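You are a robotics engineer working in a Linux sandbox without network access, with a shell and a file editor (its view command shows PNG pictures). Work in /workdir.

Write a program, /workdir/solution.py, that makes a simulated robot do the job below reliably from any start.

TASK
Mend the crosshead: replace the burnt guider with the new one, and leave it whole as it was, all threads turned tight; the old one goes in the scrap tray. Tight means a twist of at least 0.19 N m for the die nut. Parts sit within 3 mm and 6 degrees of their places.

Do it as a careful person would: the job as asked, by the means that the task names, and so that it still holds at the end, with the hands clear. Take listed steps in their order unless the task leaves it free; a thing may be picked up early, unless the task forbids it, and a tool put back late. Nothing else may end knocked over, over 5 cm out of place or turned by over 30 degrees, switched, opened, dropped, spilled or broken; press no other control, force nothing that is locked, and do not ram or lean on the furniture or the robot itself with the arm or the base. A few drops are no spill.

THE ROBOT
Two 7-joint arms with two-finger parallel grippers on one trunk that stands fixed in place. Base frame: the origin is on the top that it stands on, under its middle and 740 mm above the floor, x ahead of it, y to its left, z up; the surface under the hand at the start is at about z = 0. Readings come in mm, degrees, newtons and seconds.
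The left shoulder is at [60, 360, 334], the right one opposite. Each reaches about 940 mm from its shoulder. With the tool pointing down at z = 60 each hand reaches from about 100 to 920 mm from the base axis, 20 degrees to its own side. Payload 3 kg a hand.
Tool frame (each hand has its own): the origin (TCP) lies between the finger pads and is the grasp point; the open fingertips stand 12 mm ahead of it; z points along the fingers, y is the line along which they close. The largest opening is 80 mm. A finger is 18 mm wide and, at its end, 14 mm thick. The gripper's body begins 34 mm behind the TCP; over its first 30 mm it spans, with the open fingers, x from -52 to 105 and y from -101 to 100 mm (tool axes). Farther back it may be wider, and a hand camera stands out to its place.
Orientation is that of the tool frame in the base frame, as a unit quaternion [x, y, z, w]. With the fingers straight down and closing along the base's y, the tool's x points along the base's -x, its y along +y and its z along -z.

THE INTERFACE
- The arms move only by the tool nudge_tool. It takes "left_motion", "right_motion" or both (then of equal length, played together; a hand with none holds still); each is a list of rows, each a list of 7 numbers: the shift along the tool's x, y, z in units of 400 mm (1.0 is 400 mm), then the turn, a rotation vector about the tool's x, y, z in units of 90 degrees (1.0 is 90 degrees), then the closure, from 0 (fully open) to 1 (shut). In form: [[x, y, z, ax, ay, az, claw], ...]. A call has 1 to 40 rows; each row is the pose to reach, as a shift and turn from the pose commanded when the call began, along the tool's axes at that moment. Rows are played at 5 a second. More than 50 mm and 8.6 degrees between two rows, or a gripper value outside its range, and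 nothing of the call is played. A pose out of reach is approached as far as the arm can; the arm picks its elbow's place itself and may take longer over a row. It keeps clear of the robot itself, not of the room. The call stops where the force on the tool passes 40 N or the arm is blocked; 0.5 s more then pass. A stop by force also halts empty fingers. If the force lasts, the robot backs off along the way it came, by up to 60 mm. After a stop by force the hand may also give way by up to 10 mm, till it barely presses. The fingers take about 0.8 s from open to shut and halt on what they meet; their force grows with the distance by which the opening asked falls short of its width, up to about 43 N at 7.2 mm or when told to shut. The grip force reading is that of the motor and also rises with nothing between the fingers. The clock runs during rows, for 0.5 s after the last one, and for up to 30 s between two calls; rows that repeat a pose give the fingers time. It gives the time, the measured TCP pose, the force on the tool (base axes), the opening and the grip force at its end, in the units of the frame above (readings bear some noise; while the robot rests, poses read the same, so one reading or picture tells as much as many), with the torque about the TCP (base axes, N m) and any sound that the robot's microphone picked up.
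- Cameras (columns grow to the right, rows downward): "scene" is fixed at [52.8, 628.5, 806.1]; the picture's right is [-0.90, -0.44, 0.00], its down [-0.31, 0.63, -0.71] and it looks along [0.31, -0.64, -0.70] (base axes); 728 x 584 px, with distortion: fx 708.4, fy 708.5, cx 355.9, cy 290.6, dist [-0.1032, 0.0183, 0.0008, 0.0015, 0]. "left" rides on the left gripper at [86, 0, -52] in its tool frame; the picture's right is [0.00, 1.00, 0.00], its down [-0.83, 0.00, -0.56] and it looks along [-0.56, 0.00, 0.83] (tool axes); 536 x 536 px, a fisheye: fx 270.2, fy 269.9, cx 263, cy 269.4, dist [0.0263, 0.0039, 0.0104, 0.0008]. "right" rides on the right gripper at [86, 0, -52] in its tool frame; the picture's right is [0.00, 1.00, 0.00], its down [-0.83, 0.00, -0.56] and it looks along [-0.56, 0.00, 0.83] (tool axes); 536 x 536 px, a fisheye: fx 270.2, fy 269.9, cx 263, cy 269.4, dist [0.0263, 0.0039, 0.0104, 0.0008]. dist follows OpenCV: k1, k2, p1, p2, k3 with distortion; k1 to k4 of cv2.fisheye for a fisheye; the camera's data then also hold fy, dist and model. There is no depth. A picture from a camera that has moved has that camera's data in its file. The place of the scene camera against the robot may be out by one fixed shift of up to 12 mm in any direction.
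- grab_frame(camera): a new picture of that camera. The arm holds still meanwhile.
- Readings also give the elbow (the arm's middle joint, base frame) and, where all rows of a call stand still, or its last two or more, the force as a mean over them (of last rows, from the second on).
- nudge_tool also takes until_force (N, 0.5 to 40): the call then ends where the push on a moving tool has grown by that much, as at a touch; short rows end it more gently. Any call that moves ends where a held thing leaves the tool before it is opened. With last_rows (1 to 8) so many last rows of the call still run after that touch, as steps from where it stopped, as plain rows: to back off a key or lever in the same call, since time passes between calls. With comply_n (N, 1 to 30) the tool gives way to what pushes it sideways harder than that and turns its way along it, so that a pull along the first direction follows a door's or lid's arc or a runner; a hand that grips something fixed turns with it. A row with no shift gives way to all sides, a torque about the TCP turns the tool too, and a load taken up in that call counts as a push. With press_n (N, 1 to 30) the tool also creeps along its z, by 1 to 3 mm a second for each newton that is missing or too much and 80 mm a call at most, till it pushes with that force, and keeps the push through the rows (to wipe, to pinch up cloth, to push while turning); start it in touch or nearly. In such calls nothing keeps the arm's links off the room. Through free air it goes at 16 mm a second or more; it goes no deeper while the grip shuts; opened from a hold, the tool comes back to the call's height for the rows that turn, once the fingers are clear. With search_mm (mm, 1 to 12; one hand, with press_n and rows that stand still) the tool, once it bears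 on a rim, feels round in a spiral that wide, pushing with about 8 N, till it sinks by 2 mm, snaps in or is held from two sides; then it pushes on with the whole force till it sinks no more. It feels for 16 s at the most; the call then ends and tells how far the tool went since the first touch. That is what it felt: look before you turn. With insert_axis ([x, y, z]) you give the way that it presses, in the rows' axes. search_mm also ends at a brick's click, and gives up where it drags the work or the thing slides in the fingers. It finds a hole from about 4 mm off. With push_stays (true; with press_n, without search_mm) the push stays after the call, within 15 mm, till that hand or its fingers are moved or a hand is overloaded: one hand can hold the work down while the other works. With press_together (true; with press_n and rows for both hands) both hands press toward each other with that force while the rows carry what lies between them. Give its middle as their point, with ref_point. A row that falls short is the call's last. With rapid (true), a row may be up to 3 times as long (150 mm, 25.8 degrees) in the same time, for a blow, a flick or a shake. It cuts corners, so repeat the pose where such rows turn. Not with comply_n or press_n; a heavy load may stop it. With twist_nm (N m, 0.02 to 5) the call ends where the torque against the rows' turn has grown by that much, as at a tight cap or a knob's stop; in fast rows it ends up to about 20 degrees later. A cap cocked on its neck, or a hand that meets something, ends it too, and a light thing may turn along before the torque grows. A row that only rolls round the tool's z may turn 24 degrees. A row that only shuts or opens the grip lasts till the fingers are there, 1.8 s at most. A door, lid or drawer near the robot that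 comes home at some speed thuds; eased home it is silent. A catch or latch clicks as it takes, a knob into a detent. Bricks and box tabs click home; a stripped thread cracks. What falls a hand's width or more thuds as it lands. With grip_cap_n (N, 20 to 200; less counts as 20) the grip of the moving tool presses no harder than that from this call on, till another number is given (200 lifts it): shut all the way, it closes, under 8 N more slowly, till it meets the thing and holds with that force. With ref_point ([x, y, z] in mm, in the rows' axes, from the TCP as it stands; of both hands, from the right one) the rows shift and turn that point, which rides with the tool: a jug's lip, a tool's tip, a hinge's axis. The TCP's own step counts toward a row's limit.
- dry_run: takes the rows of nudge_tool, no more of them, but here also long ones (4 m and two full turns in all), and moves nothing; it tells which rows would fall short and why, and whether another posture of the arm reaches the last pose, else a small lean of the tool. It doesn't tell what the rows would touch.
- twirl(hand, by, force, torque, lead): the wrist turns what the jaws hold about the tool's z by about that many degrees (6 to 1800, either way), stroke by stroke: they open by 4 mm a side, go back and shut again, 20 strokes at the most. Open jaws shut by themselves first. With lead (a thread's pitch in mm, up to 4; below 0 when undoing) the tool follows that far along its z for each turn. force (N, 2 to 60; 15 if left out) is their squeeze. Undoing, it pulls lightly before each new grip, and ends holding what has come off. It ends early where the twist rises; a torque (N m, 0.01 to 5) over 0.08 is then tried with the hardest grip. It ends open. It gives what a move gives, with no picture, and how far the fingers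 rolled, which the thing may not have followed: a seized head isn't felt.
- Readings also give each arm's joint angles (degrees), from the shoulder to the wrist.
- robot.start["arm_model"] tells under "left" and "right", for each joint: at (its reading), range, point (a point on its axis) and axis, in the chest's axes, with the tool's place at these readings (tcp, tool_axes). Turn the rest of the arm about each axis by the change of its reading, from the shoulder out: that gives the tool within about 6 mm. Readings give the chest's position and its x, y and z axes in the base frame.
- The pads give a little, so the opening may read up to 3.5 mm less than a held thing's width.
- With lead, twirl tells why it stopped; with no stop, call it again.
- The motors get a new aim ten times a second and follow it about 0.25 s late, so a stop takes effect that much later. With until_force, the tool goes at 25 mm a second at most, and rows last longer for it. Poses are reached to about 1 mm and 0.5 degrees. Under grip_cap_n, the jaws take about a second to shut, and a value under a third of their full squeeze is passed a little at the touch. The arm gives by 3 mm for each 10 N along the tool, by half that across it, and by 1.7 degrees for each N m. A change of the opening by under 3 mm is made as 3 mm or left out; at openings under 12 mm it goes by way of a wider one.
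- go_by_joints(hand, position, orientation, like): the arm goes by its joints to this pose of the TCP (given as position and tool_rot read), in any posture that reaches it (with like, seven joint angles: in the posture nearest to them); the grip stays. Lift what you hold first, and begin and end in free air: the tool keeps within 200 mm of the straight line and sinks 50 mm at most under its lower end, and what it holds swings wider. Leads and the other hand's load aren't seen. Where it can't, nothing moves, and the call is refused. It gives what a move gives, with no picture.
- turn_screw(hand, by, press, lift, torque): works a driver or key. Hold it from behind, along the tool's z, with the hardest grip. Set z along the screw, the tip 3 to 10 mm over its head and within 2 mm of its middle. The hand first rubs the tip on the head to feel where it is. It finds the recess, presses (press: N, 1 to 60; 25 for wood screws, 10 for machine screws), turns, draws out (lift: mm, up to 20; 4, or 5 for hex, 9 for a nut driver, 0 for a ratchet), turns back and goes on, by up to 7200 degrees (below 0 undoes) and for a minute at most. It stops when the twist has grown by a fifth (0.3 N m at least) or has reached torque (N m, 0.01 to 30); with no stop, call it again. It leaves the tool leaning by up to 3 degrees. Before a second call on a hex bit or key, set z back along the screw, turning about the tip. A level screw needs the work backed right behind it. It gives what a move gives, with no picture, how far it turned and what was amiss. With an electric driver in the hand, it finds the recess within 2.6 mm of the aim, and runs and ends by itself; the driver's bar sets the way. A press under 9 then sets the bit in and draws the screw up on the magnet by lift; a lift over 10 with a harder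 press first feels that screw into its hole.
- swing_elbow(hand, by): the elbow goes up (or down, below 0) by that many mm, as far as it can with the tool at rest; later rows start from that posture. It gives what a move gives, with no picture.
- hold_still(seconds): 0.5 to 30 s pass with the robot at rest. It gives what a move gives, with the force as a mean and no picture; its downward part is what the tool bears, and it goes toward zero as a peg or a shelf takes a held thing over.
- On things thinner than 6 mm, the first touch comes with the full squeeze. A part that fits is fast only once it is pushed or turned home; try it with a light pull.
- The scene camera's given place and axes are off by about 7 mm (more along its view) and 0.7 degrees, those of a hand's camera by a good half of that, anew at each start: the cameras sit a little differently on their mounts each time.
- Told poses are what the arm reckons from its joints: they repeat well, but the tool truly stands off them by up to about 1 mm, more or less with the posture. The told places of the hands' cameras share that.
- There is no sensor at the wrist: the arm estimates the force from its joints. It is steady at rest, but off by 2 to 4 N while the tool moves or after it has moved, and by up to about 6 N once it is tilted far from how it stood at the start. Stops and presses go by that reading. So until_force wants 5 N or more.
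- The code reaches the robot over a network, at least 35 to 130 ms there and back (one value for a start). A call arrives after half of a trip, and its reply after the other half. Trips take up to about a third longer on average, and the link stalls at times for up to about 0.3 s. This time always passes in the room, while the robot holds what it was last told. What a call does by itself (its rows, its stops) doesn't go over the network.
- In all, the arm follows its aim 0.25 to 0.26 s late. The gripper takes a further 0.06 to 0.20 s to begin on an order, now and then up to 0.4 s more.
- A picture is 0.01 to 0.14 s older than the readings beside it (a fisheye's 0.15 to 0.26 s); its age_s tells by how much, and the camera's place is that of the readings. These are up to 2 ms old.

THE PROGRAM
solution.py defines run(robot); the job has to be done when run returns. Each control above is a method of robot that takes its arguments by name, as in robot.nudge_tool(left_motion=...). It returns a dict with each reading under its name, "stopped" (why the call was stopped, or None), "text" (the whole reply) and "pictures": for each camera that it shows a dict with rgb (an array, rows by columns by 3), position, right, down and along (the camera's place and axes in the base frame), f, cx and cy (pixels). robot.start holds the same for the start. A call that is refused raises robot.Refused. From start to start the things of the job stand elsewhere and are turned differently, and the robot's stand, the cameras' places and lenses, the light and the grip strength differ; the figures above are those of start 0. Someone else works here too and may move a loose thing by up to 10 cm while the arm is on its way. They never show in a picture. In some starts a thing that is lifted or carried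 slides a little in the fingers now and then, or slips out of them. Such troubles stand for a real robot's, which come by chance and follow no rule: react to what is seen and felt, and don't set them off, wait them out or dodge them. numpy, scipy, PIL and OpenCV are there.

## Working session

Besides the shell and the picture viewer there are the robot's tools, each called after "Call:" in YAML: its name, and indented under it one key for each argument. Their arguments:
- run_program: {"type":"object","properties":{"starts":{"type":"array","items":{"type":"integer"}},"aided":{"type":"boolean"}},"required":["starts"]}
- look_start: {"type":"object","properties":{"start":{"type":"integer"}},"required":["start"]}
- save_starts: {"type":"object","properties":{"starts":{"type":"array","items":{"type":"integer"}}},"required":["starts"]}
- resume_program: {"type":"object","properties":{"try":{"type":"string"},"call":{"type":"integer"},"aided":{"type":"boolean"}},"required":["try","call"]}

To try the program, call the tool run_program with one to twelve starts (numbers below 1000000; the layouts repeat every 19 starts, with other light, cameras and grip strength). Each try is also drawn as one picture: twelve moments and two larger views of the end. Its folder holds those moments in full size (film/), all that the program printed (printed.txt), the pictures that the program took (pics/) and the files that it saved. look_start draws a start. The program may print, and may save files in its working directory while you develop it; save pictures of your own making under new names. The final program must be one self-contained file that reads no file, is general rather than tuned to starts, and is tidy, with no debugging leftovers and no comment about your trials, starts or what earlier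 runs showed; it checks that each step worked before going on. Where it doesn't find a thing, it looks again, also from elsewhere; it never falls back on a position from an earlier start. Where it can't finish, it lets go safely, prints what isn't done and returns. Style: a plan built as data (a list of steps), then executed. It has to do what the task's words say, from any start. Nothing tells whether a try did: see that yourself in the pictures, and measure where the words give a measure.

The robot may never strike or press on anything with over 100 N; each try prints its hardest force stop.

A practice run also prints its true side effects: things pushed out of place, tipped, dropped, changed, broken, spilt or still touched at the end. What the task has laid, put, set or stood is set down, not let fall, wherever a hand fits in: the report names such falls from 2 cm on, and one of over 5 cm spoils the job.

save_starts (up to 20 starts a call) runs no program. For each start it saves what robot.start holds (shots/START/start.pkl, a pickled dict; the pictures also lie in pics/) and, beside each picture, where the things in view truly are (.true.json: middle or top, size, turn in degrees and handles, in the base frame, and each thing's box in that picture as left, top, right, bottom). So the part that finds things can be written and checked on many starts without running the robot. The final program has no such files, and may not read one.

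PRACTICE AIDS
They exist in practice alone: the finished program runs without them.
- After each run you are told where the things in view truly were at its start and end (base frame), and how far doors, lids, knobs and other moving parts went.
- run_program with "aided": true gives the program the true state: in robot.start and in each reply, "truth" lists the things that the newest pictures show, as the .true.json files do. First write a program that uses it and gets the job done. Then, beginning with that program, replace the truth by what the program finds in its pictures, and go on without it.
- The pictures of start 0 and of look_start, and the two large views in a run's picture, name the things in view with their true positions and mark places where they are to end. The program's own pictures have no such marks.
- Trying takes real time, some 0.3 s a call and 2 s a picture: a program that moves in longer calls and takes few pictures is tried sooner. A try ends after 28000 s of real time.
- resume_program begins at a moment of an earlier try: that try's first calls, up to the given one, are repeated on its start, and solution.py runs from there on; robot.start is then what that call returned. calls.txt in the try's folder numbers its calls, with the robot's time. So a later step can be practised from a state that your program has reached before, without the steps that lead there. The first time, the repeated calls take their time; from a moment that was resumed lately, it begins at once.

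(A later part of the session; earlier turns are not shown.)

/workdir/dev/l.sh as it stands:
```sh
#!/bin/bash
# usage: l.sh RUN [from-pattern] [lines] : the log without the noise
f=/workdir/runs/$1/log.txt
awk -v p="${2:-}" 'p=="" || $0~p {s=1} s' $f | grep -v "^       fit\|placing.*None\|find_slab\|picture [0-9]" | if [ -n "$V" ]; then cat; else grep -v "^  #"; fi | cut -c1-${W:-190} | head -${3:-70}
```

```bash
cd /workdir && V=1 W=330 dev/l.sh 048_start589 "crosshead die has slipped" 75 | grep -v "fit_load\|n1 \|n2 "
```

```text
!! Trying again: the crosshead die has slipped from the fingers.
>> recover  the crosshead die has slipped from the fingers
>> unload 
  #201 r t319.4 n4  p[443.9, 197.7, 184.2] y75 p-0.2 F[-1.3, -0.4, -0.4] Mz-0.1 w0.0 f18.8 q[37, 33, 20, 96, -13, 53, -11]  
>> retrieve  crosshead die
>> search  crosshead die [443.9 197.5 184.4]
  #205 r t325.3 n17  p[444.4, 197.2, 220.6] y-30 p-0.1 F[-0.4, -0.8, -0.4] Mz-0.09 w80.1 f0.1 q[52, 28, 4, 95, -2, 56, 86]  
  #208 r t328.8 n14  p[443.1, 197.6, 219.5] y55 p0.2 F[-0.1, -0.8, 1.3] Mz-0.04 w80.1 f0.0 q[40, 29, 17, 94, -10, 57, 6]  
  #211 r t333.8 n15  p[443.9, 197.5, 220.2] y146 p-0.1 F[0.4, -2.6, 0.8] Mz-0.13 w80.1 f0.0 q[28, 33, 32, 94, -20, 58, -78]  
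  #214 r t337.3 n14  p[443.9, 197.8, 220.4] y-130 p0.2 F[-0.7, -0.2, 0.0] Mz-0.04 w80.1 f0.1 q[17, 38, 46, 93, -31, 61, -157]  
    anywhere crosshead die -> P([369.9 197.8  13. ] y358 p90.0) 0.75
>> take  crosshead die
    choose_grasp  crosshead die P([369.9 197.8  13. ] y358 p90.0) -> G(P([396.6 199.6  16.2] y193 p-25.0) o41 held P([ 22.6  -0.  -14. ] y0 p-65.0))
  #218 r t354.4 n9  p[396.6, 199.1, 94.4] y-167 p-15.0 F[-1.1, -0.9, 1.4] Mz-0.08 w40.9 f0.0 q[24, 49, 39, 91, -22, 60, -124]  
    near crosshead die P([369.9 197.8  13. ] y358 p90.0) -> P([370.2 198.2  13. ] y357 p90.0) 0.64
  #220 r t355.9 n3  p[397.4, 199.8, 96.2] y-168 p-25.1 F[-0.1, -1.5, -0.3] Mz-0.28 w40.9 f0.1 q[24, 55, 40, 82, -16, 70, -127]  
  #221 r t359.8 n4 {'until_force': 8} p[396.4, 199.0, 16.0] y-168 p-25.0 F[0.0, -1.2, 1.2] Mz-0.17 w40.9 f0.0 q[26, 62, 37, 81, -19, 64, -128]  
  #223 r t362.5 n5  p[396.7, 199.4, 96.5] y-168 p-25.0 F[-1.0, -0.6, -0.3] Mz-0.11 w25.5 f23.8 q[23, 54, 41, 83, -16, 70, -127]  
      T crosshead die [387, 198, 93] y-85 t90
>> insert  crosshead die
    placing  P([304.5 148.4 130. ] y0 p0.0) -> P([304.5 151.6 139.4] y90 p65.0)
   dry runs short: 1
  #227 r t368.7 n25  p[320.0, 161.1, 185.0] y108 p49.4 F[1.0, 0.7, 0.5] Mz-0.22 w25.5 f23.7 q[30, 69, 73, 77, -72, 128, -7]  ['right hand out of reach, approached as far as the arm can: row 20 (row 20: the arm would meet the other arm; short by 6.0 mm and 8.0 degrees)']
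      T crosshead die [320, 161, 175] y-170 t18
!! Trying again: the arm falls short of its aim.
>> recover  the arm falls short of its aim
  #228 r t370.4 n6  p[321.5, 160.3, 421.1] y108 p49.4 F[0.7, 0.3, -1.0] Mz-0.17 w25.5 f23.8 q[40, 54, 75, 54, -72, 146, -26]  
      T crosshead die [321, 160, 411] y-170 t17
  #229 r t373.9 n0 UNWIND p[300.1, -79.7, 419.7] y94 p-0.2 F[-0.2, -0.1, -0.5] Mz-0.01 w25.5 f23.9 q[25, -37, 19, 138, 11, 76, -56]  
      T crosshead die [300, -72, 413] y176 t66
>> take  crosshead die
>> insert  crosshead die
    placing  P([304.5 148.4 130. ] y0 p0.0) -> P([304.5 151.6 139.4] y90 p65.0)
   dry runs short: 1
  #233 r t378.3 n17  p[303.9, 149.9, 169.5] y90 p65.1 F[-0.2, -0.7, 0.2] Mz-0.16 w25.5 f23.8 q[55, 64, 32, 53, -39, 133, -9]  
      T crosshead die [304, 147, 160] y174 t7
  #235 r t379.9 n4  p[304.1, 150.2, 219.9] y90 p65.5 F[0.0, 0.7, -1.2] Mz-0.23 w25.5 f23.5 q[55, 62, 35, 51, -41, 138, -10]  
      T crosshead die [304, 148, 210] y174 t7
    sight_head   -> P([304.5 148.4   0. ] y-0 p0.0)
  #237 r t382.9 n4  p[305.2, 152.2, 160.6] y90 p72.7 F[1.0, 1.2, 1.0] Mz-0.24 w25.5 f23.6 q[62, 82, 43, 26, -62, 150, -18]  
      T crosshead die [305, 148, 151] y175 t10
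  #240 r t388.5 n7 {'until_force': 7} p[304.7, 151.8, 146.2] y90 p72.5 F[-0.1, 2.7, 2.2] Mz-0.15 w25.5 f23.9 q[61, 88, 64, 22, -84, 153, -19]  
      T crosshead die [305, 148, 137] y175 t10
  #241 r t389.4 n10 {'until_force': 7} p[304.7, 152.0, 146.2] y90 p72.5 F[-0.4, 2.6, 0.5] Mz-0.16 w25.5 f23.9 q[61, 88, 64, 22, -84, 153, -19]  ['right hand out of reach, approached as far as the arm can: row 2 (row 2: the arm is stretched; short by 3.0 mm and 1.0 degrees)']
!! Trying again: the arm falls short of its aim.
>> recover  the arm falls short of its aim
  #242 r t390.4 n7  p[305.0, 152.1, 185.4] y90 p72.5 F[-0.7, 2.2, -0.3] Mz-0.14 w25.5 f24.4 q[57, 84, 67, 29, -81, 156, -14]  ['right hand out of reach, approached as far as the arm can: row 2 (row 2: the arm would meet the other arm; short by 39.0 mm and 0.0 degrees)']
      T crosshead die [305, 148, 176] y175 t10
!! Trying again: a move was refused: it found no way there; nothing moved.
>> recover  a move was refused: it found no way there; nothing moved
>> take  crosshead die
>> insert  crosshead die
>> park 
    placing  P([ 445. -160.   13.] y0 p-90.0) -> P([ 446.  -171.3   18.1] y90 p-17.1)
   dry runs short: 5
  #250 r t395.5 n19  p[445.9, -170.5, 100.0] y90 p-17.2 F[-1.1, -0.8, 0.3] Mz-0.13 w25.5 f24.3 q[-74, 82, 79, 146, -89, 61, -19]  
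      T crosshead die [446, -161, 96] y173 t83
    is_bare   [ 445. -160.   13.] -> True
  #253 r t399.6 n4 {'until_force': 7} p[445.2, -171.6, 41.8] y90 p-17.1 F[-0.3, -1.7, -1.1] Mz-0.09 w25.5 f24.1 q[-70, 80, 69, 144, -95, 54, -18]  
      T crosshead die [445, -162, 38] y173 t83
  #254 r t401.8 n8 {'until_force': 7} p[445.8, -171.3, 21.4] y90 p-17.1 F[1.7, -2.5, 0.7] Mz-0.1 w25.5 f23.8 q[-68, 81, 66, 142, -97, 52, -18]  
      T crosshead die [446, -161, 17] y173 t83
  #255 r t403.9 n8 {'until_force': 7} p[446.3, -171.7, 17.6] y90 p-17.0 F[0.0, -2.2, 0.1] Mz0.05 w25.5 f24.3 q[-68, 81, 66, 142, -97, 52, -18] stopped in row 8 (right hand): the force on the tool changed by as much as was asked; the commanded pose now lies on the row's lin 
      T crosshead die [446, -162, 14] y174 t87
      T crosshead die [446, -162, 13] y174 t90
```

```bash
cd /workdir; wc -l src/*.py; cat src/e_job.py
```

```text
  235 src/a_shapes.py
  192 src/b_vision.py
  303 src/c_bench.py
  206 src/d_hand.py
  699 src/e_job.py
 1635 total


# ------------------------------------------------------------------------------------------------- job

PARKED = Pose(np.array([300.0, 560.0, 400.0]))
LOOKOUTS = [Pose(np.array([x, y, 330.0]), yaw, 15.0) for x, y, yaw in
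            ((340, -120, 0), (340, 170, 0), (230, 60, 90), (300, 330, 30), (480, -200, 60), (330, -330, 0))]
HEADINGS = range(-120, 285, 15)
STEEPEST = 70           # the most that the hand leans
SURE = 0.48             # the least score for a thing to count as found
STROKE, THREAD_PITCH, THREAD_TURNS = 220, 2.0, 4
TIGHT = 0.35            # N m; well over the 0.19 asked for, as the reading is rough


@dataclass
class Grasp:
    """Where the hand goes for a part, how far it opens, and how it then holds the part."""
    hand: Pose
    opening: float
    held: Pose


def held_pose(hand, pose):
    """How a hand holds a part once it has closed on it: across the part's axis, or by its ends.

    The pitch of a part that is upside down counts as negative, as the hand can lean far only away from its camera.
    """
    at, (x, y, z) = hand.to_own(pose.at), pose.axis @ hand.axes
    if abs(y) > 0.75:
        return Pose(at, np.copysign(90, y), 90)
    return Pose(at * [1, 0, 1], 0, (np.degrees(np.arctan2(x, z)) + 235) % 360 - 235)


def working_grips(part, pose):
    """Poses of the hand that leave the part's foot free to be fitted, each with a toll."""
    if pose.lies:
        headings = pose.yaw % 180 + grid(range(-360, 361, 180), (0, -6, 6)).sum(1)
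        attitudes = grid(headings, (25, 30, 35, 45, -25, -35, -45))
    else:
        attitudes = grid(HEADINGS, (0, 15, 25, 35, -15, -25))
    for yaw, pitch in attitudes:
        hand = Pose(pose.at, yaw, pitch)
        tips = pose.to_own(hand.to_base(grid((-9, 9), [0], [-12])))[:, 2].min()
        if abs(held_pose(hand, pose).pitch) < STEEPEST:
            yield hand.shifted(pose.axis * (part.tips_at - tips)), 0


def makeshift_grips(part, pose):
    """Poses of the hand that will do to take the part to a better place or to tip it over, each with a toll."""
    middle = part.middle(pose) + UP * (0 if pose.lies else max(part.shape.height / 2 - 22, 0))
    for yaw, pitch in grid(pose.yaw % 15 + np.array(HEADINGS), (0, 15, 30, 45, -15, -25)):
        for aside, back in ((0, 0), (0, 7), (-5, 0), (5, 0), (-11, 0), (11, 0)):
            if abs(aside) < part.shape.height / 3:
                yield Pose(middle, yaw, pitch).moved(aside, 0, back), 5 * (abs(aside) + back)


def cheapest(rated):
    """Of pairs (cost, option), the options that are possible, in the order of their cost."""
    return [option for cost, option in sorted(rated, key=lambda entry: entry[0]) if cost < np.inf]


def above_floor(hand, floor):
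    """The hand's pose, raised if the fingertips would touch the floor."""
    return hand.shifted(UP * max(0, floor + 1.5 - hand.to_base(fingers(0))[:, 2].min()))


class Job:
    """The steps of the plan and what they share."""

    def __init__(self, robot):
        self.hand, self.other = Hand(robot, 'right'), Hand(robot, 'left')
        self.bench = Bench()
        self.overview, self.used_spots, self.failed_grips = [], [], []

    # ---- getting about

    def routes(self, goal):
        """Ways to a pose: up, across and down, turning on the way, before or after it, or going round by the hub."""
        start = self.hand.pose
        for level in range(95, 290, 10):
            up, down = (at_height(pose, max(pose.at[2], level)) for pose in (start, goal))
            hub = Pose(np.array([*HUB, max(up.at[2], down.at[2])]), (up.yaw + down.yaw) / 2)
            for toll, via in ((0, []), (60, [replace(down, at=up.at)]), (60, [replace(up, at=down.at)]), (120, [hub])):
                yield level + toll, [up, *via, down]

    def wrist_room(self, poses):
        """The wrist's room to spare at the leaflet, the one thing that is tall enough to be in its way."""
        return clearance(self.bench.upright(), np.vstack([self.hand.wrist(pose) for pose in poses])) - 10

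    def leeway(self, route):
        """How much more room than it should have the hand has along a route; its load may sag."""
        hand = self.hand
        poses = route[:1] + [pose for start, end in zip(route, route[1:]) for pose in between(start, end, 25, 15)]
        swept = np.vstack([hand.body(pose) for pose in poses])
        spare = swept[:, 2].min() - SAFE_LEVEL
        if hand.part:
            swept = np.vstack([swept, *(hand.cargo(pose) - UP * SAG for pose in poses)])
        return min(spare, clearance(self.bench.solids(), swept) - 10, self.wrist_room(poses))

    def travel(self, goal):
        """Go to a pose, passing over everything; where there is no roomy way, by the least tight one."""
        hand, tight, refusals = self.hand, [], 0
        step = 25 if hand.part else 40
        if hand.contorted and not hand.part:
            hand.unwind()
        for cost, route in sorted(self.routes(goal), key=lambda entry: entry[0]):
            leeway = self.leeway(route)
            if -9 < leeway < 0:
                tight.append((cost - 30 * leeway, route))
            elif leeway >= 0 and refusals < 24:
                if hand.can_reach(*route, goal):
                    return hand.move(*route, goal, step=step)
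                refusals += 1
        for route in cheapest(tight)[:12]:
            if hand.can_reach(*route, goal):
                return hand.move(*route, goal, step=step)
        raise Unreachable('the hand finds no way there')

    def hover(self, pose, level=SAFE_LEVEL + 1):
        """The pose raised till the hand and its load are all above the level."""
        return pose.shifted(UP * max(0, level - self.hand.body(pose)[:, 2].min()))

    def look_from(self, pose):
        self.travel(pose)
        return self.hand.look()

    def look_at_head(self, higher=0):
        head = self.bench.head
        easy = self.hand.easy_yaw(head.at)
        yaw = np.clip(self.hand.pose.yaw, easy - 120, easy + 120)
        return self.look_from(Pose(head.at + UP * (self.bench.stack_top() + 30 + higher), yaw))

    def effort(self, pose, opening, solids):
        """How awkward a pose of the hand is; infinite where there is no room for it."""
        strain = abs(pose.yaw - self.hand.easy_yaw(pose.at))
        if strain > 165 or abs(pose.pitch) > STEEPEST:
            return np.inf
        finger_room = clearance(solids, pose.to_base(fingers(opening))) - 0.5
        housing_room = clearance(solids, pose.to_base(HOUSING)) - 1.5
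        if min(finger_room, housing_room, self.wrist_room([pose])) < 0:
            return np.inf
        return (abs(pose.pitch) + 0.15 * strain + 8 * max(strain - 150, 0) + 0.05 * abs(pose.yaw - self.hand.pose.yaw)
                + 3 * max(15 - min(finger_room, housing_room), 0) + 1.5 * max(22 - housing_room, 0))

    def placing(self, place):
        """The easiest pose within reach that gives the held part this middle and this pitch, if there is one."""
        hand = self.hand
        solids, floor = self.bench.solids(), self.bench.ground(place.at)
        poses = [above_floor(hand.holding(place, yaw), floor) for yaw in HEADINGS]
        rated = [(self.effort(pose, hand.gripped + 14, solids), pose) for pose in poses if not hand.cramped(pose)]
        return next((pose for pose in cheapest(rated) if hand.can_reach(pose.shifted(UP * 70), pose)), None)

    # ---- finding things

    def survey(self):
        """Park the other arm and find the crosshead and the leaflet from above."""
        self.other.move(PARKED)
        self.overview = []
        for lookout in LOOKOUTS:
            self.hand.move(lookout)
            self.overview.append(self.hand.look())
            if len(self.overview) > 1:
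                self.bench.head, score = find_patch(self.overview[-2:], 'blue', PLATE.top, 2 * PLATE.half, hole=48)
                if score > 0.35:
                    return self.find_leaflet()
        raise GiveUp('the crosshead is nowhere to be seen')

    def find_leaflet(self):
        edge, score = find_patch(self.overview, 'white', 0, (12, LEAFLET_WIDTH), edge_only=True)
        self.bench.leaflet = edge.moved(-6, 0) if score > 0.3 else None

    def calibrate(self):
        """Measure the crosshead and the camera's mount from three sides, then all that stands around."""
        hand, bench = self.hand, self.bench
        views = [self.look_from(Pose(bench.head.at + UP * 205, hand.easy_yaw(bench.head.at) + STROKE / 2))]
        for _ in range(2):
            hand.roll(-STROKE / 2)
            hand.play([hand.row()])
            views.append(hand.look())
        views += self.overview
        fit, mount = fit_head(views, bench.head, hand.mount)
        bench.head = fit.pose
        if fit.match < 0.55:
            raise Trouble('the crosshead does not match its pictures')
        hand.mount = mount
        for view in views:
            view.remount(mount)

        def bare_beyond_plate(head):
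            points = head.to_base(grid((68, 74, 80), (-8, 0, 8), [45]))
            return sum(view.read(view.colours['mat'] | view.colours['blue'], points).sum() for view in views)

        bench.head = min(bench.head, replace(bench.head, yaw=bench.head.yaw + 180), key=bare_beyond_plate)
        self.find_leaflet()
        self.find_containers(self.overview)
        self.note(NEW, views)

    def find_containers(self, views):
        hidden = behind(self.bench.fixture() + self.bench.parts() + self.hand.load())
        for name, slab, colour in (('tray', TRAY, 'red'), ('holder', HOLDER, 'white')):
            pose, score = find_slab(views, slab, colour, hidden, getattr(self.bench, name))
            if score > 0.55:
                setattr(self.bench, name, pose)

    def note(self, part, views):
        """Enter a part as loose if the pictures show it so."""
        pose, score = Finder(part, self.bench, views).anywhere()
        if score > SURE:
            self.bench.loose[part] = pose
        return score > SURE

    def confirm(self, part, view):
        """Whether the picture shows a loose part as it is entered; one that doesn't show counts as missing."""
        bench = self.bench
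        expected = bench.loose.pop(part)
        pose, score = Finder(part, bench, [view]).near(expected)
        in_place = np.linalg.norm(pose.at - expected.at) < 8
        if score > SURE + (-0.06 if in_place else 0.1):
            bench.loose[part] = pose
        else:
            bench.missing[part] = expected.at
        return in_place and part in bench.loose

    def search(self, part, near):
        """Look for a loose part, first about a point and then all over the bench."""
        offset = near[:2] - self.hand.shoulder
        reach = np.linalg.norm(offset)
        over = np.array([*self.hand.shoulder + offset * np.clip(reach, 330, 700) / reach, 220])
        easy, views = self.hand.easy_yaw(over), []
        for pose in [Pose(over, easy + by) for by in (-130, -45, 45, 130)] + LOOKOUTS:
            try:
                views.append(self.look_from(pose))
            except Unreachable:
                continue
            if len(views) % 2 == 0:
                self.find_containers(views[-4:])
            if len(views) > 3 and self.note(part, views[-4:]):
                return
        raise GiveUp(f'the {part.name} is nowhere to be seen')

    def retrieve(self, part):
        """Find a missing part, on its seat or loose."""
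        bench = self.bench
        near = bench.missing[part]
        self.hand.opening = WIDE_OPEN
        at_head = np.linalg.norm((near - bench.head.at)[:2]) < 100
        if at_head and self.height_on_head(part, self.look_at_head(part.shape.height)) is not None:
            bench.fitted.append(part)
        else:
            self.search(part, near)
        del bench.missing[part]

    def sight_head(self, view):
        """Where this picture shows the crosshead; that takes out what the arm is off by in this posture."""
        bench, head = self.bench, self.bench.head
        hidden = behind(bench.fixture()[:2] + bench.parts() + self.hand.load())
        fit = fit_shape([view], BARE_HEAD, lambda values: head.shifted([*values, 0]), (1, 1), hidden, (4, 3, 2, 1.5))
        return fit.pose if fit.match > 0.4 else head

    def sight_load(self, view):
        """Measure how the part sits in the fingers. If it seems to have slid, a look from higher up decides."""
        hand = self.hand
        fit, slid = (fit_load(view, hand.part, hand.held, firm) for firm in (True, False))
        if fit.match < 0.4 or (abs(slid.values[2]) > 3 and slid.match > fit.match + 0.08):
            hand.move(view.hand.shifted(UP * 50), step=25)
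            second = fit_load(hand.look(), hand.part, hand.held, False)
            apart, fit = min(((np.linalg.norm(one.values[:3] - second.values[:3]), one) for one in (fit, slid)),
                             key=lambda entry: entry[0])
            if apart > 4 or max(fit.match, second.match) < 0.4:
                raise Dropped(f'the {hand.part.name} does not sit in the fingers as it should')
        hand.held = fit.pose

    def height_on_head(self, part, view):
        """How far above its place the picture shows a part on the crosshead; None if it isn't there."""
        bench = self.bench
        seat = at_height(self.sight_head(view), bench.seat(part).at[2])
        hidden = behind(bench.fixture()[2:4] + bench.parts(without=[part]), -1)
        fits = [fit_shape([view], part.shape, seat.shifted, (0.5, 0.5, 8), hidden, (4, 3, 2, 1.5), start=UP * rise)
                for rise in (0, 4, 8)]
        best = max(fits, key=lambda fit: fit.match)
        return best.values[2] if best.match > 0.45 and best.values[2] > -4 else None

    # ---- picking up

    def grasps(self, part, pose, grips):
        """The grips that leave room for the hand, each with its cost. A part that is askew turns as they close."""
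        middle, hull = part.middle(pose), pose.to_base(part.shape.hull)
        solids = [solid for solid in self.bench.solids(without=[part]) if solid.distance(middle) < 350]
        for hand, toll in grips(part, pose):
            hand = above_floor(hand, self.bench.ground(middle))
            own, held = hand.to_own(hull), held_pose(hand, pose)
            span = 2 * abs(own[:, 1]).max()
            if span > WIDE_OPEN - 6 or own[:, 2].max() > 33:
                continue
            x, y, z = pose.axis @ hand.axes
            skew = np.degrees(np.arcsin(min(abs(y), np.hypot(x, z))))
            toll += 4 * skew + 1.6 * abs(held.pitch) + abs(held.yaw)
            for spare, cost in ((7, 40), (14, 15), (28, 0)):
                opening = min(span + spare, WIDE_OPEN)
                effort = self.effort(hand, opening, solids)
                if effort == np.inf:
                    break
                yield cost + toll + effort, Grasp(hand, opening, held)

    def choose_grasp(self, part, pose):
< truncated lines 313-371 >
...il_force=8):
            raise Trouble(f'the hand met something on its way down to the {part.name}')

    def grip_nut(self, yaw, **options):
        """Take hold of the nut on the crosshead from straight above."""
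        pose = Pose(self.bench.seat(NUT).to_base(UP * (NUT.tips_at + 12)), yaw)
        self.hand.opening = NUT.width + 20
        view = self.look_from(pose.shifted(UP * 60))
        self.lower_onto(NUT, pose.shifted(self.sight_head(view).at - self.bench.head.at))
        self.hand.shut_on(NUT.width, **options)

    def regrip_nut(self, by):
        self.hand.open_to(NUT.width + 10)
        self.hand.roll(by)
        self.hand.shut_on(NUT.width)

    def unscrew(self):
        """Turn the nut back till a light pull lifts it; gives how it is then held."""
        hand, bench = self.hand, self.bench
        self.grip_nut(hand.easy_yaw(bench.head.at) - STROKE / 2, grip_cap_n=200)
        start, turned = hand.pose.yaw, 0
        for stroke in range(16):
            rest = hand.pose
            if not bench.nut_tight or turned > 360 * THREAD_TURNS:
                if not hand.move(rest.shifted(UP * 9), until_force=12):
                    bench.nut_tight = False
                    return Pose(UP * (NUT.seat - rest.at[2]))
                hand.move(rest)
            if stroke:
                self.regrip_nut(start - rest.yaw)
            hand.roll(STROKE, THREAD_PITCH * STROKE / 360, turn_step=15)
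            turned += hand.pose.yaw - start
        raise GiveUp('the die nut does not come off its thread')

    def take(self, part):
        """Grip a part, on the crosshead or loose, and lift it clear."""
        hand, bench = self.hand, self.bench
        if hand.part is part:
            return
        if hand.part:
            self.park()
        fitted = part in bench.fitted
        if fitted and part is NUT:
            held = self.unscrew()
        else:
            grasp = self.come_over_fitted(part) if fitted else self.come_over_loose(part)
            self.lower_onto(part, grasp.hand)
            hand.shut_on(part.shape.height if grasp.held.yaw else part.width, grip_cap_n=200)
            held = grasp.held
        hand.part, hand.held, self.failed_grips = part, held, []
        if fitted:
            bench.fitted.remove(part)
            hand.move(self.hover(hand.pose, bench.stack_top() + 10), step=15)
        else:
            hand.move(self.hover(hand.pose, bench.clear_level(bench.loose.pop(part).at)), step=25)

    # ---- putting down

    def let_go(self, level):
        """Open the fingers and rise till they are above the level."""
        self.hand.open_to(self.hand.sensed('grip_width') + 14)
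        self.hand.move(self.hover(self.hand.pose, level), step=25)

    def landings(self, spots, leans=()):
        """Ways to put the held part on one of the spots, as its place and the hand's pose.

        It is stood upright if that can be done, else with one of the leans, else laid on its side, or leant so far
        that it comes to lie, or at the worst stood upside down.
        """
        shape, held = self.hand.part.shape, self.hand.held
        for pitch in [held.pitch] if held.yaw else np.copysign((0, *leans, 90, 105, 120, 180), held.pitch):
            height = shape.height / 2 * abs(np.cos(np.radians(pitch))) + shape.radius * abs(np.sin(np.radians(pitch)))
            for spot in spots:
                place = Pose(spot + UP * height, 0, pitch)
                if pose := self.placing(place):
                    yield place, pose

    def put_down(self, place, yaw):
        """Lower the held part from above a place till it rests there, and let go of it."""
        hand, part, floor = self.hand, self.hand.part, self.bench.ground(place.at)
        pose = above_floor(hand.holding(place, yaw), floor)
        hand.move(at_height(pose, hand.pose.at[2]), step=25)
        if hand.feel_down(pose) > 10:
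            raise Trouble(f'the {part.name} met something on its way down')
        load = hand.pose.carrying(hand.held)
        height, pitch = (part.shape.radius, 90) if place.lies else (part.shape.height / 2, abs(place.pitch))
        middle = np.append(part.middle(load)[:2], floor + height)
        self.bench.loose[part] = part.posed(middle, load.yaw + 180 * (place.pitch < 0), pitch)
        self.let_go(SAFE_LEVEL + 1)

    def free_spots(self):
        """Places on the bare mat where the held part is in nobody's way, the handiest first."""
        bench, radius = self.bench, self.hand.part.shape.radius
        spots = grid(np.arange(130, 600, 15), np.arange(-400, 380, 15), [0])

        def distance(at):
            return np.linalg.norm(spots[:, :2] - at[:2], axis=1)

        room = np.min([solid.distance(spots + UP * 3) for solid in bench.solids()], axis=0) - radius
        reach = distance(self.hand.shoulder)
        busy = [pose.to_base(UP * along) for pose in (bench.head, bench.tray, bench.loose.get(NEW)) if pose
                for along in (0, 110)]
        shortfalls = [*(140 - distance(at) for at in busy), *(90 - distance(at) for at in self.used_spots),
                      2 * (55 - room), abs(reach - 510) - 170, 300 - distance(self.other.shoulder), -320 - spots[:, 1]]
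        cost = distance(bench.head.at) + 4 * np.maximum(shortfalls, 0).sum(0)
        cost[(room < 15) | (abs(reach - 560) > 265)] = np.inf
        chosen = []
        while cost.min() < np.inf and len(chosen) < 15:
            chosen.append(spots[cost.argmin()])
            cost[distance(chosen[-1]) < 45] = np.inf
        return chosen

    def is_bare(self, view, at):
        """Whether the picture shows nothing but mat around this point."""
        points = np.vstack([circle(radius, 0, radius, at)[0] for radius in (10, 20, 30, 40)])
        points = points[~view.blind(points) & ~behind(self.bench.solids() + self.hand.load(), 5)(view, points)]
        return len(points) < 10 or view.read(view.colours['mat'], points).mean() > 0.9

    def park(self):
        """Put the held part on a free place of the bench."""
        for place, pose in self.landings(self.free_spots()):
            view = self.look_from(self.hover(pose))
            if not place.pitch:
                self.sight_load(view)
            if self.is_bare(view, place.at):
                self.used_spots.append(place.at)
                return self.put_down(place, pose.yaw)
            self.find_containers([view])
        raise GiveUp(f'there is no place for the {self.hand.part.name}')

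    # ---- steps

    def set_aside(self, part):
        """Take a part off the crosshead and stand it on the bench."""
        bench = self.bench
        if part not in bench.loose or self.in_tray(part) or bench.over_head(bench.loose[part].at):
            self.take(part)
            self.park()

    def sight_tray(self, view):
        """Whether the picture shows the tray about where it is entered."""
        bench, expected = self.bench, self.bench.tray
        hidden = behind(self.hand.load())
        tray, score = find_slab([view], TRAY, 'red', hidden, expected, around=expected.at, extent=(200, 200))
        bench.tray = tray if score > 0.5 else None
        return score > 0.5 and np.linalg.norm(tray.at - expected.at) < 12

    def in_tray(self, part):
        bench = self.bench
        return part in bench.loose and bench.ground(part.middle(bench.loose[part])) == TRAY_FLOOR

    def scrap(self, part):
        """Put a part in the scrap tray."""
        hand, bench = self.hand, self.bench
        if self.in_tray(part):
            return
        if not bench.tray:
            self.find_containers([self.look_from(lookout) for lookout in LOOKOUTS[:4]])
        if not bench.tray:
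            raise Trouble('the scrap tray is nowhere to be seen')
        self.take(part)
        expected = bench.tray
        spots = expected.to_base(grid((0, -20, 20), (0, -15, 15), [TRAY_FLOOR]))
        place, pose = next(self.landings(spots, leans=(20, 35)), (None, None))
        if not place:
            self.park()
            raise Trouble(f'the {part.name} cannot be brought into the scrap tray as it is held')
        view = self.look_from(self.hover(pose, SAFE_LEVEL + 30))
        if not place.pitch:
            self.sight_load(view)
        if not self.sight_tray(view):
            raise Trouble('the scrap tray is not where it was')
        self.put_down(place.shifted(bench.tray.at - expected.at), pose.yaw)
        view = hand.look()
        self.find_containers([view])
        if not (self.confirm(part, view) and self.in_tray(part)):
            raise Trouble(f'the {part.name} is not seen in the scrap tray')

    def insert(self, part):
        """Lower the held part onto its seat, feeling for the way in if it meets a rim, and let go of it."""
        hand, bench = self.hand, self.bench
        place = Pose(part.middle(bench.seat(part)))
        pose = None if hand.held.yaw else self.placing(place)
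        if not pose:
            self.park()
            raise Trouble(f'the {part.name} cannot be brought to its seat as it is held')
        above = bench.stack_top() + SAG - part.seat
        view = self.look_from(pose.shifted(UP * above))
        self.sight_load(view)
        pose = hand.holding(place.shifted(self.sight_head(view).at - bench.head.at), pose.yaw)
        hand.align(pose.shifted(UP * (above - SAG + 8)))
        if hand.feel_down(pose) > 2:
            hand.play([hand.row()] * 2, press_n=10, search_mm=3, insert_axis=list(-UP @ hand.tool_axes))
        if hand.pose.at[2] > pose.at[2] + 6:
            hand.move(at_height(hand.pose, pose.at[2] + above), step=15)
            self.park()
            raise Trouble(f'the {part.name} does not go down on its seat')
        bench.fitted.append(part)
        self.let_go(bench.stack_top() + 15)

    def check_seat(self, part):
        """Make sure that a part sits in its place; one that stands proud is taken up again."""
        bench = self.bench
        rise = self.height_on_head(part, self.look_at_head())
        if rise is None:
            bench.fitted.remove(part)
            bench.missing[part] = bench.head.at
        elif rise > 2.2:
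            bench.nut_tight = False
            self.take(part)
        else:
            return
        raise Trouble(f'the {part.name} does not sit in its place')

    def fit(self, part):
        """Put a part in its place on the crosshead."""
        if part not in self.bench.fitted:
            self.take(part)
            self.insert(part)
        self.check_seat(part)

    def twist_home(self, idle):
        """Turn the nut on in small steps, and tell whether it has borne a firm twist beyond the idle reading.

        The grip is light enough to slip once the nut is home, which spares the thread.
        """
        twists = []
        for _ in range(15):
            self.hand.roll(-2, turn_step=1)
            twists.append(self.hand.sensed('moment')[2] - idle)
        return np.mean(sorted(twists)[-4:]) > TIGHT

    def tighten(self):
        """Run the nut down its thread and turn it tight."""
        hand, bench = self.hand, self.bench
        if NUT not in bench.fitted:
            self.fit(NUT)
        start, idle = hand.easy_yaw(bench.head.at) + STROKE / 2, []
        self.grip_nut(start, grip_cap_n=28)
        for stroke in range(1, 14):
            near_end = stroke * STROKE > 360 * THREAD_TURNS - 60
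            idle.append(hand.sensed('moment')[2])
            if not hand.roll(-STROKE, -THREAD_PITCH * STROKE / 360, 8 if near_end else 15, twist_nm=0.33):
                idle.append(hand.sensed('moment')[2])
            elif self.twist_home(np.median(idle)):
                bench.nut_tight = True
                self.let_go(bench.stack_top() + 15)
                if hand.cracked:
                    raise GiveUp('the thread of the die nut has cracked')
                return self.check_seat(NUT)
            self.regrip_nut(start - hand.pose.yaw)
        raise GiveUp('the die nut does not get tight')

    def withdraw(self):
        """Lift the hand well clear."""
        if not self.hand.part:
            self.let_go(SAFE_LEVEL + 1)
        self.hand.move(at_height(self.hand.pose, 330))

    # ---- mishaps

    def unload(self):
        """After a slip the part counts as missing; whatever the fingers still hold of it is set down by feel."""
        hand, bench = self.hand, self.bench
        bench.missing[hand.part], hand.gripped = hand.pose.at, 0
        hand.play([hand.row()] * 4)
        for spot in self.free_spots()[:1] if hand.sensed('grip_width') > 8 else ():
            bench.missing[hand.part] = spot
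            pose = Pose(spot + UP * 14, hand.easy_yaw(spot))
            self.travel(pose.shifted(UP * 130))
            hand.move(pose, step=4, until_force=6)
        self.let_go(SAFE_LEVEL + 1)

    def recover(self, trouble):
        """Get clear after a mishap, and find whatever is missing."""
        hand, bench = self.hand, self.bench
        if isinstance(trouble, Dropped):
            self.unload()
        elif not hand.part:
            self.let_go(SAFE_LEVEL + 1)
        if isinstance(trouble, Unreachable):
            hand.unwind()
        while bench.missing:
            self.retrieve(next(iter(bench.missing)))

    def abandon(self):
        """Put down what the hand holds, by feel if there is no better way, and get clear."""
        for step in (self.park, self.unload, self.withdraw):
            try:
                if self.hand.part or step == self.withdraw:
                    step()
            except (Trouble, GiveUp) as reason:
                print(f'While stopping: {reason}.')


PLAN = [
    ('find the crosshead', Job.survey),
    ('measure the crosshead', Job.calibrate),
    ('unscrew the die nut and set it aside', Job.set_aside, NUT),
    ('take off the pressure ring', Job.set_aside, RING),
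    ('take off the die', Job.set_aside, DIE),
    ('take off the die carrier', Job.set_aside, CARRIER),
    ('put the burnt guider in the scrap tray', Job.scrap, BURNT),
    ('fit the new guider', Job.fit, NEW),
    ('fit the die carrier', Job.fit, CARRIER),
    ('fit the die', Job.fit, DIE),
    ('fit the pressure ring', Job.fit, RING),
    ('put on the die nut', Job.fit, NUT),
    ('tighten the die nut', Job.tighten),
    ('withdraw', Job.withdraw),
]


def carry_out(job, step, arguments):
    trouble = None
    for _ in range(12):
        try:
            if trouble:
                job.recover(trouble)
            return step(job, *arguments)
        except Trouble as caught:
            print(f'Trying again: {caught}.')
            trouble = caught
    raise GiveUp(str(trouble))


def run(robot):
    job = Job(robot)
    for number, (_, step, *arguments) in enumerate(PLAN):
        try:
            carry_out(job, step, arguments)
        except GiveUp as reason:
            job.abandon()
            print(f'Stopped: {reason}. Not done: {"; ".join(entry[0] for entry in PLAN[number:])}.')
            return
    print('The crosshead is mended.')
```

```bash
cd /workdir; cat src/d_hand.py
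```

```text
# ------------------------------------------------------------------------------------------------ hand

FLIP = np.diag([-1.0, 1.0, -1.0])
WIDE_OPEN = 80.0
SAG = 20                # how far a load may slide down in the fingers unnoticed
HUB = (300.0, -80.0)    # a point in front of the robot where the right hand can turn freely
EASY_JOINTS = [28, -37, 25, 139, 15, 78, -50]   # with the elbow on this side the hand gets closest to its shoulder
HOUSING = np.vstack([*(grid((-half, 0, half), np.linspace(-102, 102, 15), [z])
                       for z, half in ((34, 20), (60, 25), (85, 29), (110, 32))),
                     grid((30, 52), (-19, 0, 19), (43, 62, 80)),
                     grid((-113, -95, -76), (-22, 0, 22), (44, 62, 80)), grid([-53], (-10, 10), [75]),
                     grid((-20, 20), [-95], (130, 155)), *(circle(60, z, 12)[0] for z in (110, 155, 200, 250))])
WRIST = np.vstack([grid((40, 138), (-130, -70, 0, 55), (155, 200, 245)) @ turn('z', swing) for swing in (-30, 0, 30)])


def fingers(opening):
    """Points on the fingers, in the hand's frame."""
    points = grid((-9, 0, 9), (0, 0.5, 1), (-12, -4, 4, 12, 20, 34))
    points[:, 1] = opening / 2 + points[:, 1] * np.interp(points[:, 2], (0, 20), (15, 27))
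    return np.vstack([points, points * [1, -1, 1]])


def between(start, end, step, turn_step=8.0):
    """Evenly spaced poses after start, up to end."""
    yaw, pitch = end.yaw - start.yaw, end.pitch - start.pitch
    count = int(max(np.linalg.norm(end.at - start.at) / step, np.hypot(yaw, pitch) / turn_step)) + 1
    return [Pose(start.at + share * (end.at - start.at), start.yaw + share * yaw, start.pitch + share * pitch)
            for share in np.arange(1, count + 1) / count]


def at_height(pose, z):
    return pose.shifted(UP * (z - pose.at[2]))


class Hand:
    """One arm with its gripper and its camera."""

    def __init__(self, robot, side):
        self.robot, self.side, self.reading = robot, side, robot.start
        self.shoulder = np.array([60.0, 360.0 if side == 'left' else -360.0])
        self.opening = WIDE_OPEN
        self.mount = np.zeros(6)
        self.part = self.held = None        # what the fingers hold, and its pose in the hand's frame
        self.gripped = 0.0                  # how wide it was when they closed on it
        self.cracked = False

    def sensed(self, name):
        return np.array(self.reading[f'{self.side}_{name}'])

    def bearing(self, at):
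        return np.degrees(np.arctan2(*(at[:2] - self.shoulder)[::-1]))

    def easy_yaw(self, at):
        """The heading that leaves the wrist in the middle of its range there."""
        return self.bearing(at) + 45

    def cramped(self, pose):
        """Whether the wrist would be so close to the shoulder that the arm can hardly move there."""
        return np.linalg.norm(pose.to_base(UP * 210)[:2] - self.shoulder) < 275

    @property
    def tool_axes(self):
        return Rotation.from_quat(self.sensed('tool_rot')).as_matrix()

    @property
    def pose(self):
        """The measured pose; its yaw counts on beyond a half turn, as the wrist does."""
        at, axes = self.sensed('position'), self.tool_axes @ FLIP
        yaw, pitch = np.degrees(np.arctan2([-axes[0, 1], -axes[2, 0]], [axes[1, 1], axes[2, 2]]))
        wrist = self.bearing(at) - self.sensed('joint angles')[6]
        return Pose(at, wrist + (yaw - wrist + 180) % 360 - 180, pitch)

    def wrist(self, pose):
        """Points on the wrist for this pose. It juts out toward the elbow, wherever that has swung, and to the left."""
        x, y, _ = pose.to_own([*self.shoulder, 640.0])
        return pose.to_base(WRIST @ turn('z', np.degrees(np.arctan2(y, x))).T)

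    def cargo(self, pose):
        """Points on what the hand holds, for this pose."""
        return pose.carrying(self.held).to_base(self.part.shape.hull) if self.part else np.zeros((0, 3))

    def body(self, pose):
        """Points on the whole hand and on what it holds, for this pose."""
        opening = max(self.opening, self.sensed('grip_width'))
        return np.vstack([pose.to_base(HOUSING), pose.to_base(fingers(opening)), self.cargo(pose)])

    def holding(self, place, yaw):
        """The hand's pose, with this heading, that gives the held part this middle and this pitch."""
        pose = Pose(np.zeros(3), yaw, place.pitch - self.held.pitch)
        return pose.shifted(place.at - pose.to_base(self.part.middle(self.held)))

    def load(self):
        """The room that the held part takes."""
        return [Solid.of(self.part, self.pose.carrying(self.held))] if self.part else []

    def row(self, shift=(0, 0, 0), twist=(0, 0, 0)):
        return [float(value) for value in (*np.divide(shift, 400), *np.divide(twist, 90), 1 - self.opening / WIDE_OPEN)]

    def rows(self, poses):
        at, axes = self.sensed('position'), self.tool_axes
        rows, last = [], np.zeros(3)
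        for pose in poses:
            twist = Rotation.from_matrix(axes.T @ pose.axes @ FLIP).as_rotvec(degrees=True)
            if np.linalg.norm(twist - last) > 180:
                twist *= 1 - 360 / np.linalg.norm(twist)
            rows.append(self.row((pose.at - at) @ axes, twist))
            last = twist
        return rows

    def order(self, control, **arguments):
        """Have the robot move, and tell why it stopped, if it did."""
        try:
            self.reading = control(**arguments)
        except self.robot.Refused as refusal:
            raise Trouble(f'a move was refused: {refusal}') from refusal
        self.cracked |= 'crack' in self.reading['text']
        stopped = self.reading['stopped']
        if self.part and ('left the tool' in (stopped or '') or self.sensed('grip_width') < self.gripped - 6):
            raise Dropped(f'the {self.part.name} has slipped from the fingers')
        return stopped

    def play(self, rows, **options):
        return self.order(self.robot.nudge_tool, **{f'{self.side}_motion': rows}, **options)

    def move(self, *waypoints, step=40, **options):
        """Go along straight lines. With until_force, tell whether a touch ended the move."""
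        poses = []
        for start, end in zip([self.pose, *waypoints], waypoints):
            if end is waypoints[-1] or len(between(start, end, 1, 1)) > 1:
                poses += between(start, end, step) + [end]
        for first in range(0, len(poses), 40):
            stretch = poses[first:first + 40]
            stopped = self.play(self.rows(stretch), **options)
            if stopped and 'until_force' in options:
                return True
            if stopped:
                raise Trouble(f'the arm was stopped: {stopped}')
            if 'out of reach' in self.reading['text'] and np.linalg.norm(self.pose.at - stretch[-1].at) > 3:
                raise Unreachable('the arm falls short of its aim')
        return False

    def align(self, pose):
        """Go to a pose nearby and make sure that the arm has reached it."""
        for _ in range(3):
            self.move(pose, step=20)
            if np.linalg.norm(self.pose.at - pose.at) < 1.2:
                return
        if np.linalg.norm(self.pose.at - pose.at) > 2.5:
            raise Unreachable('the arm falls short of its aim')

    def feel_down(self, pose):
        """Go down to just below a pose, ever more slowly, and stop at a touch; tell how far above the pose that is."""
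        for height, step in ((SAG + 4, 25), (3, 3), (-3, 1)):
            aim = pose.shifted(UP * height)
            if self.pose.at[2] > aim.at[2] + 1 and self.move(aim, step=step, until_force=7):
                break
        return self.pose.at[2] - pose.at[2]

    def roll(self, by, rise=0.0, turn_step=22, **options):
        """Turn about the tool's own axis, anticlockwise as seen from above, and rise along it."""
        count = int(np.ceil(abs(by) / turn_step))
        return self.play([self.row(-UP * rise * share, -UP * by * share) for share in np.arange(1, count + 1) / count],
                         **options)

    @property
    def contorted(self):
        return abs(self.sensed('joint angles')[2]) > 55

    def unwind(self):
        """Rise high over everything and bring the arm back into an easy posture."""
        self.play(self.rows(between(self.pose, at_height(self.pose, 420), 40)))
        goal = Pose(np.array([*HUB, 420.0]), self.easy_yaw(np.array(HUB)))
        self.order(self.robot.go_by_joints, hand=self.side, position=list(goal.at), like=EASY_JOINTS,
                   orientation=list(Rotation.from_matrix(goal.axes @ FLIP).as_quat()))

    def open_to(self, opening, **options):
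        if opening:
            self.part = self.held = None
        self.opening = min(opening, WIDE_OPEN)
        self.play([self.row()], **options)
        for _ in range(3):
            before = self.sensed('grip_width')
            if abs(before - self.opening) < 2 or (not opening and self.sensed('finger_force') > 12):
                break
            self.play([self.row()])

    def shut_on(self, width, **options):
        self.open_to(0, **options)
        self.gripped = self.sensed('grip_width')
        if abs(self.gripped - width + 0.5) > 3.5:
            raise Trouble('the fingers have not closed on the part')

    def can_reach(self, *waypoints):
        poses = []
        for start, end in zip([self.pose, *waypoints], waypoints):
            poses += between(start, end, 1000, 60)
        try:
            return 'fall short' not in self.robot.dry_run(**{f'{self.side}_motion': self.rows(poses)})['text']
        except self.robot.Refused:
            return False

    def look(self):
        picture = self.robot.grab_frame(camera=self.side)['pictures'][self.side]
        return View(picture, self.pose, float(self.sensed('grip_width')), self.mount)
```

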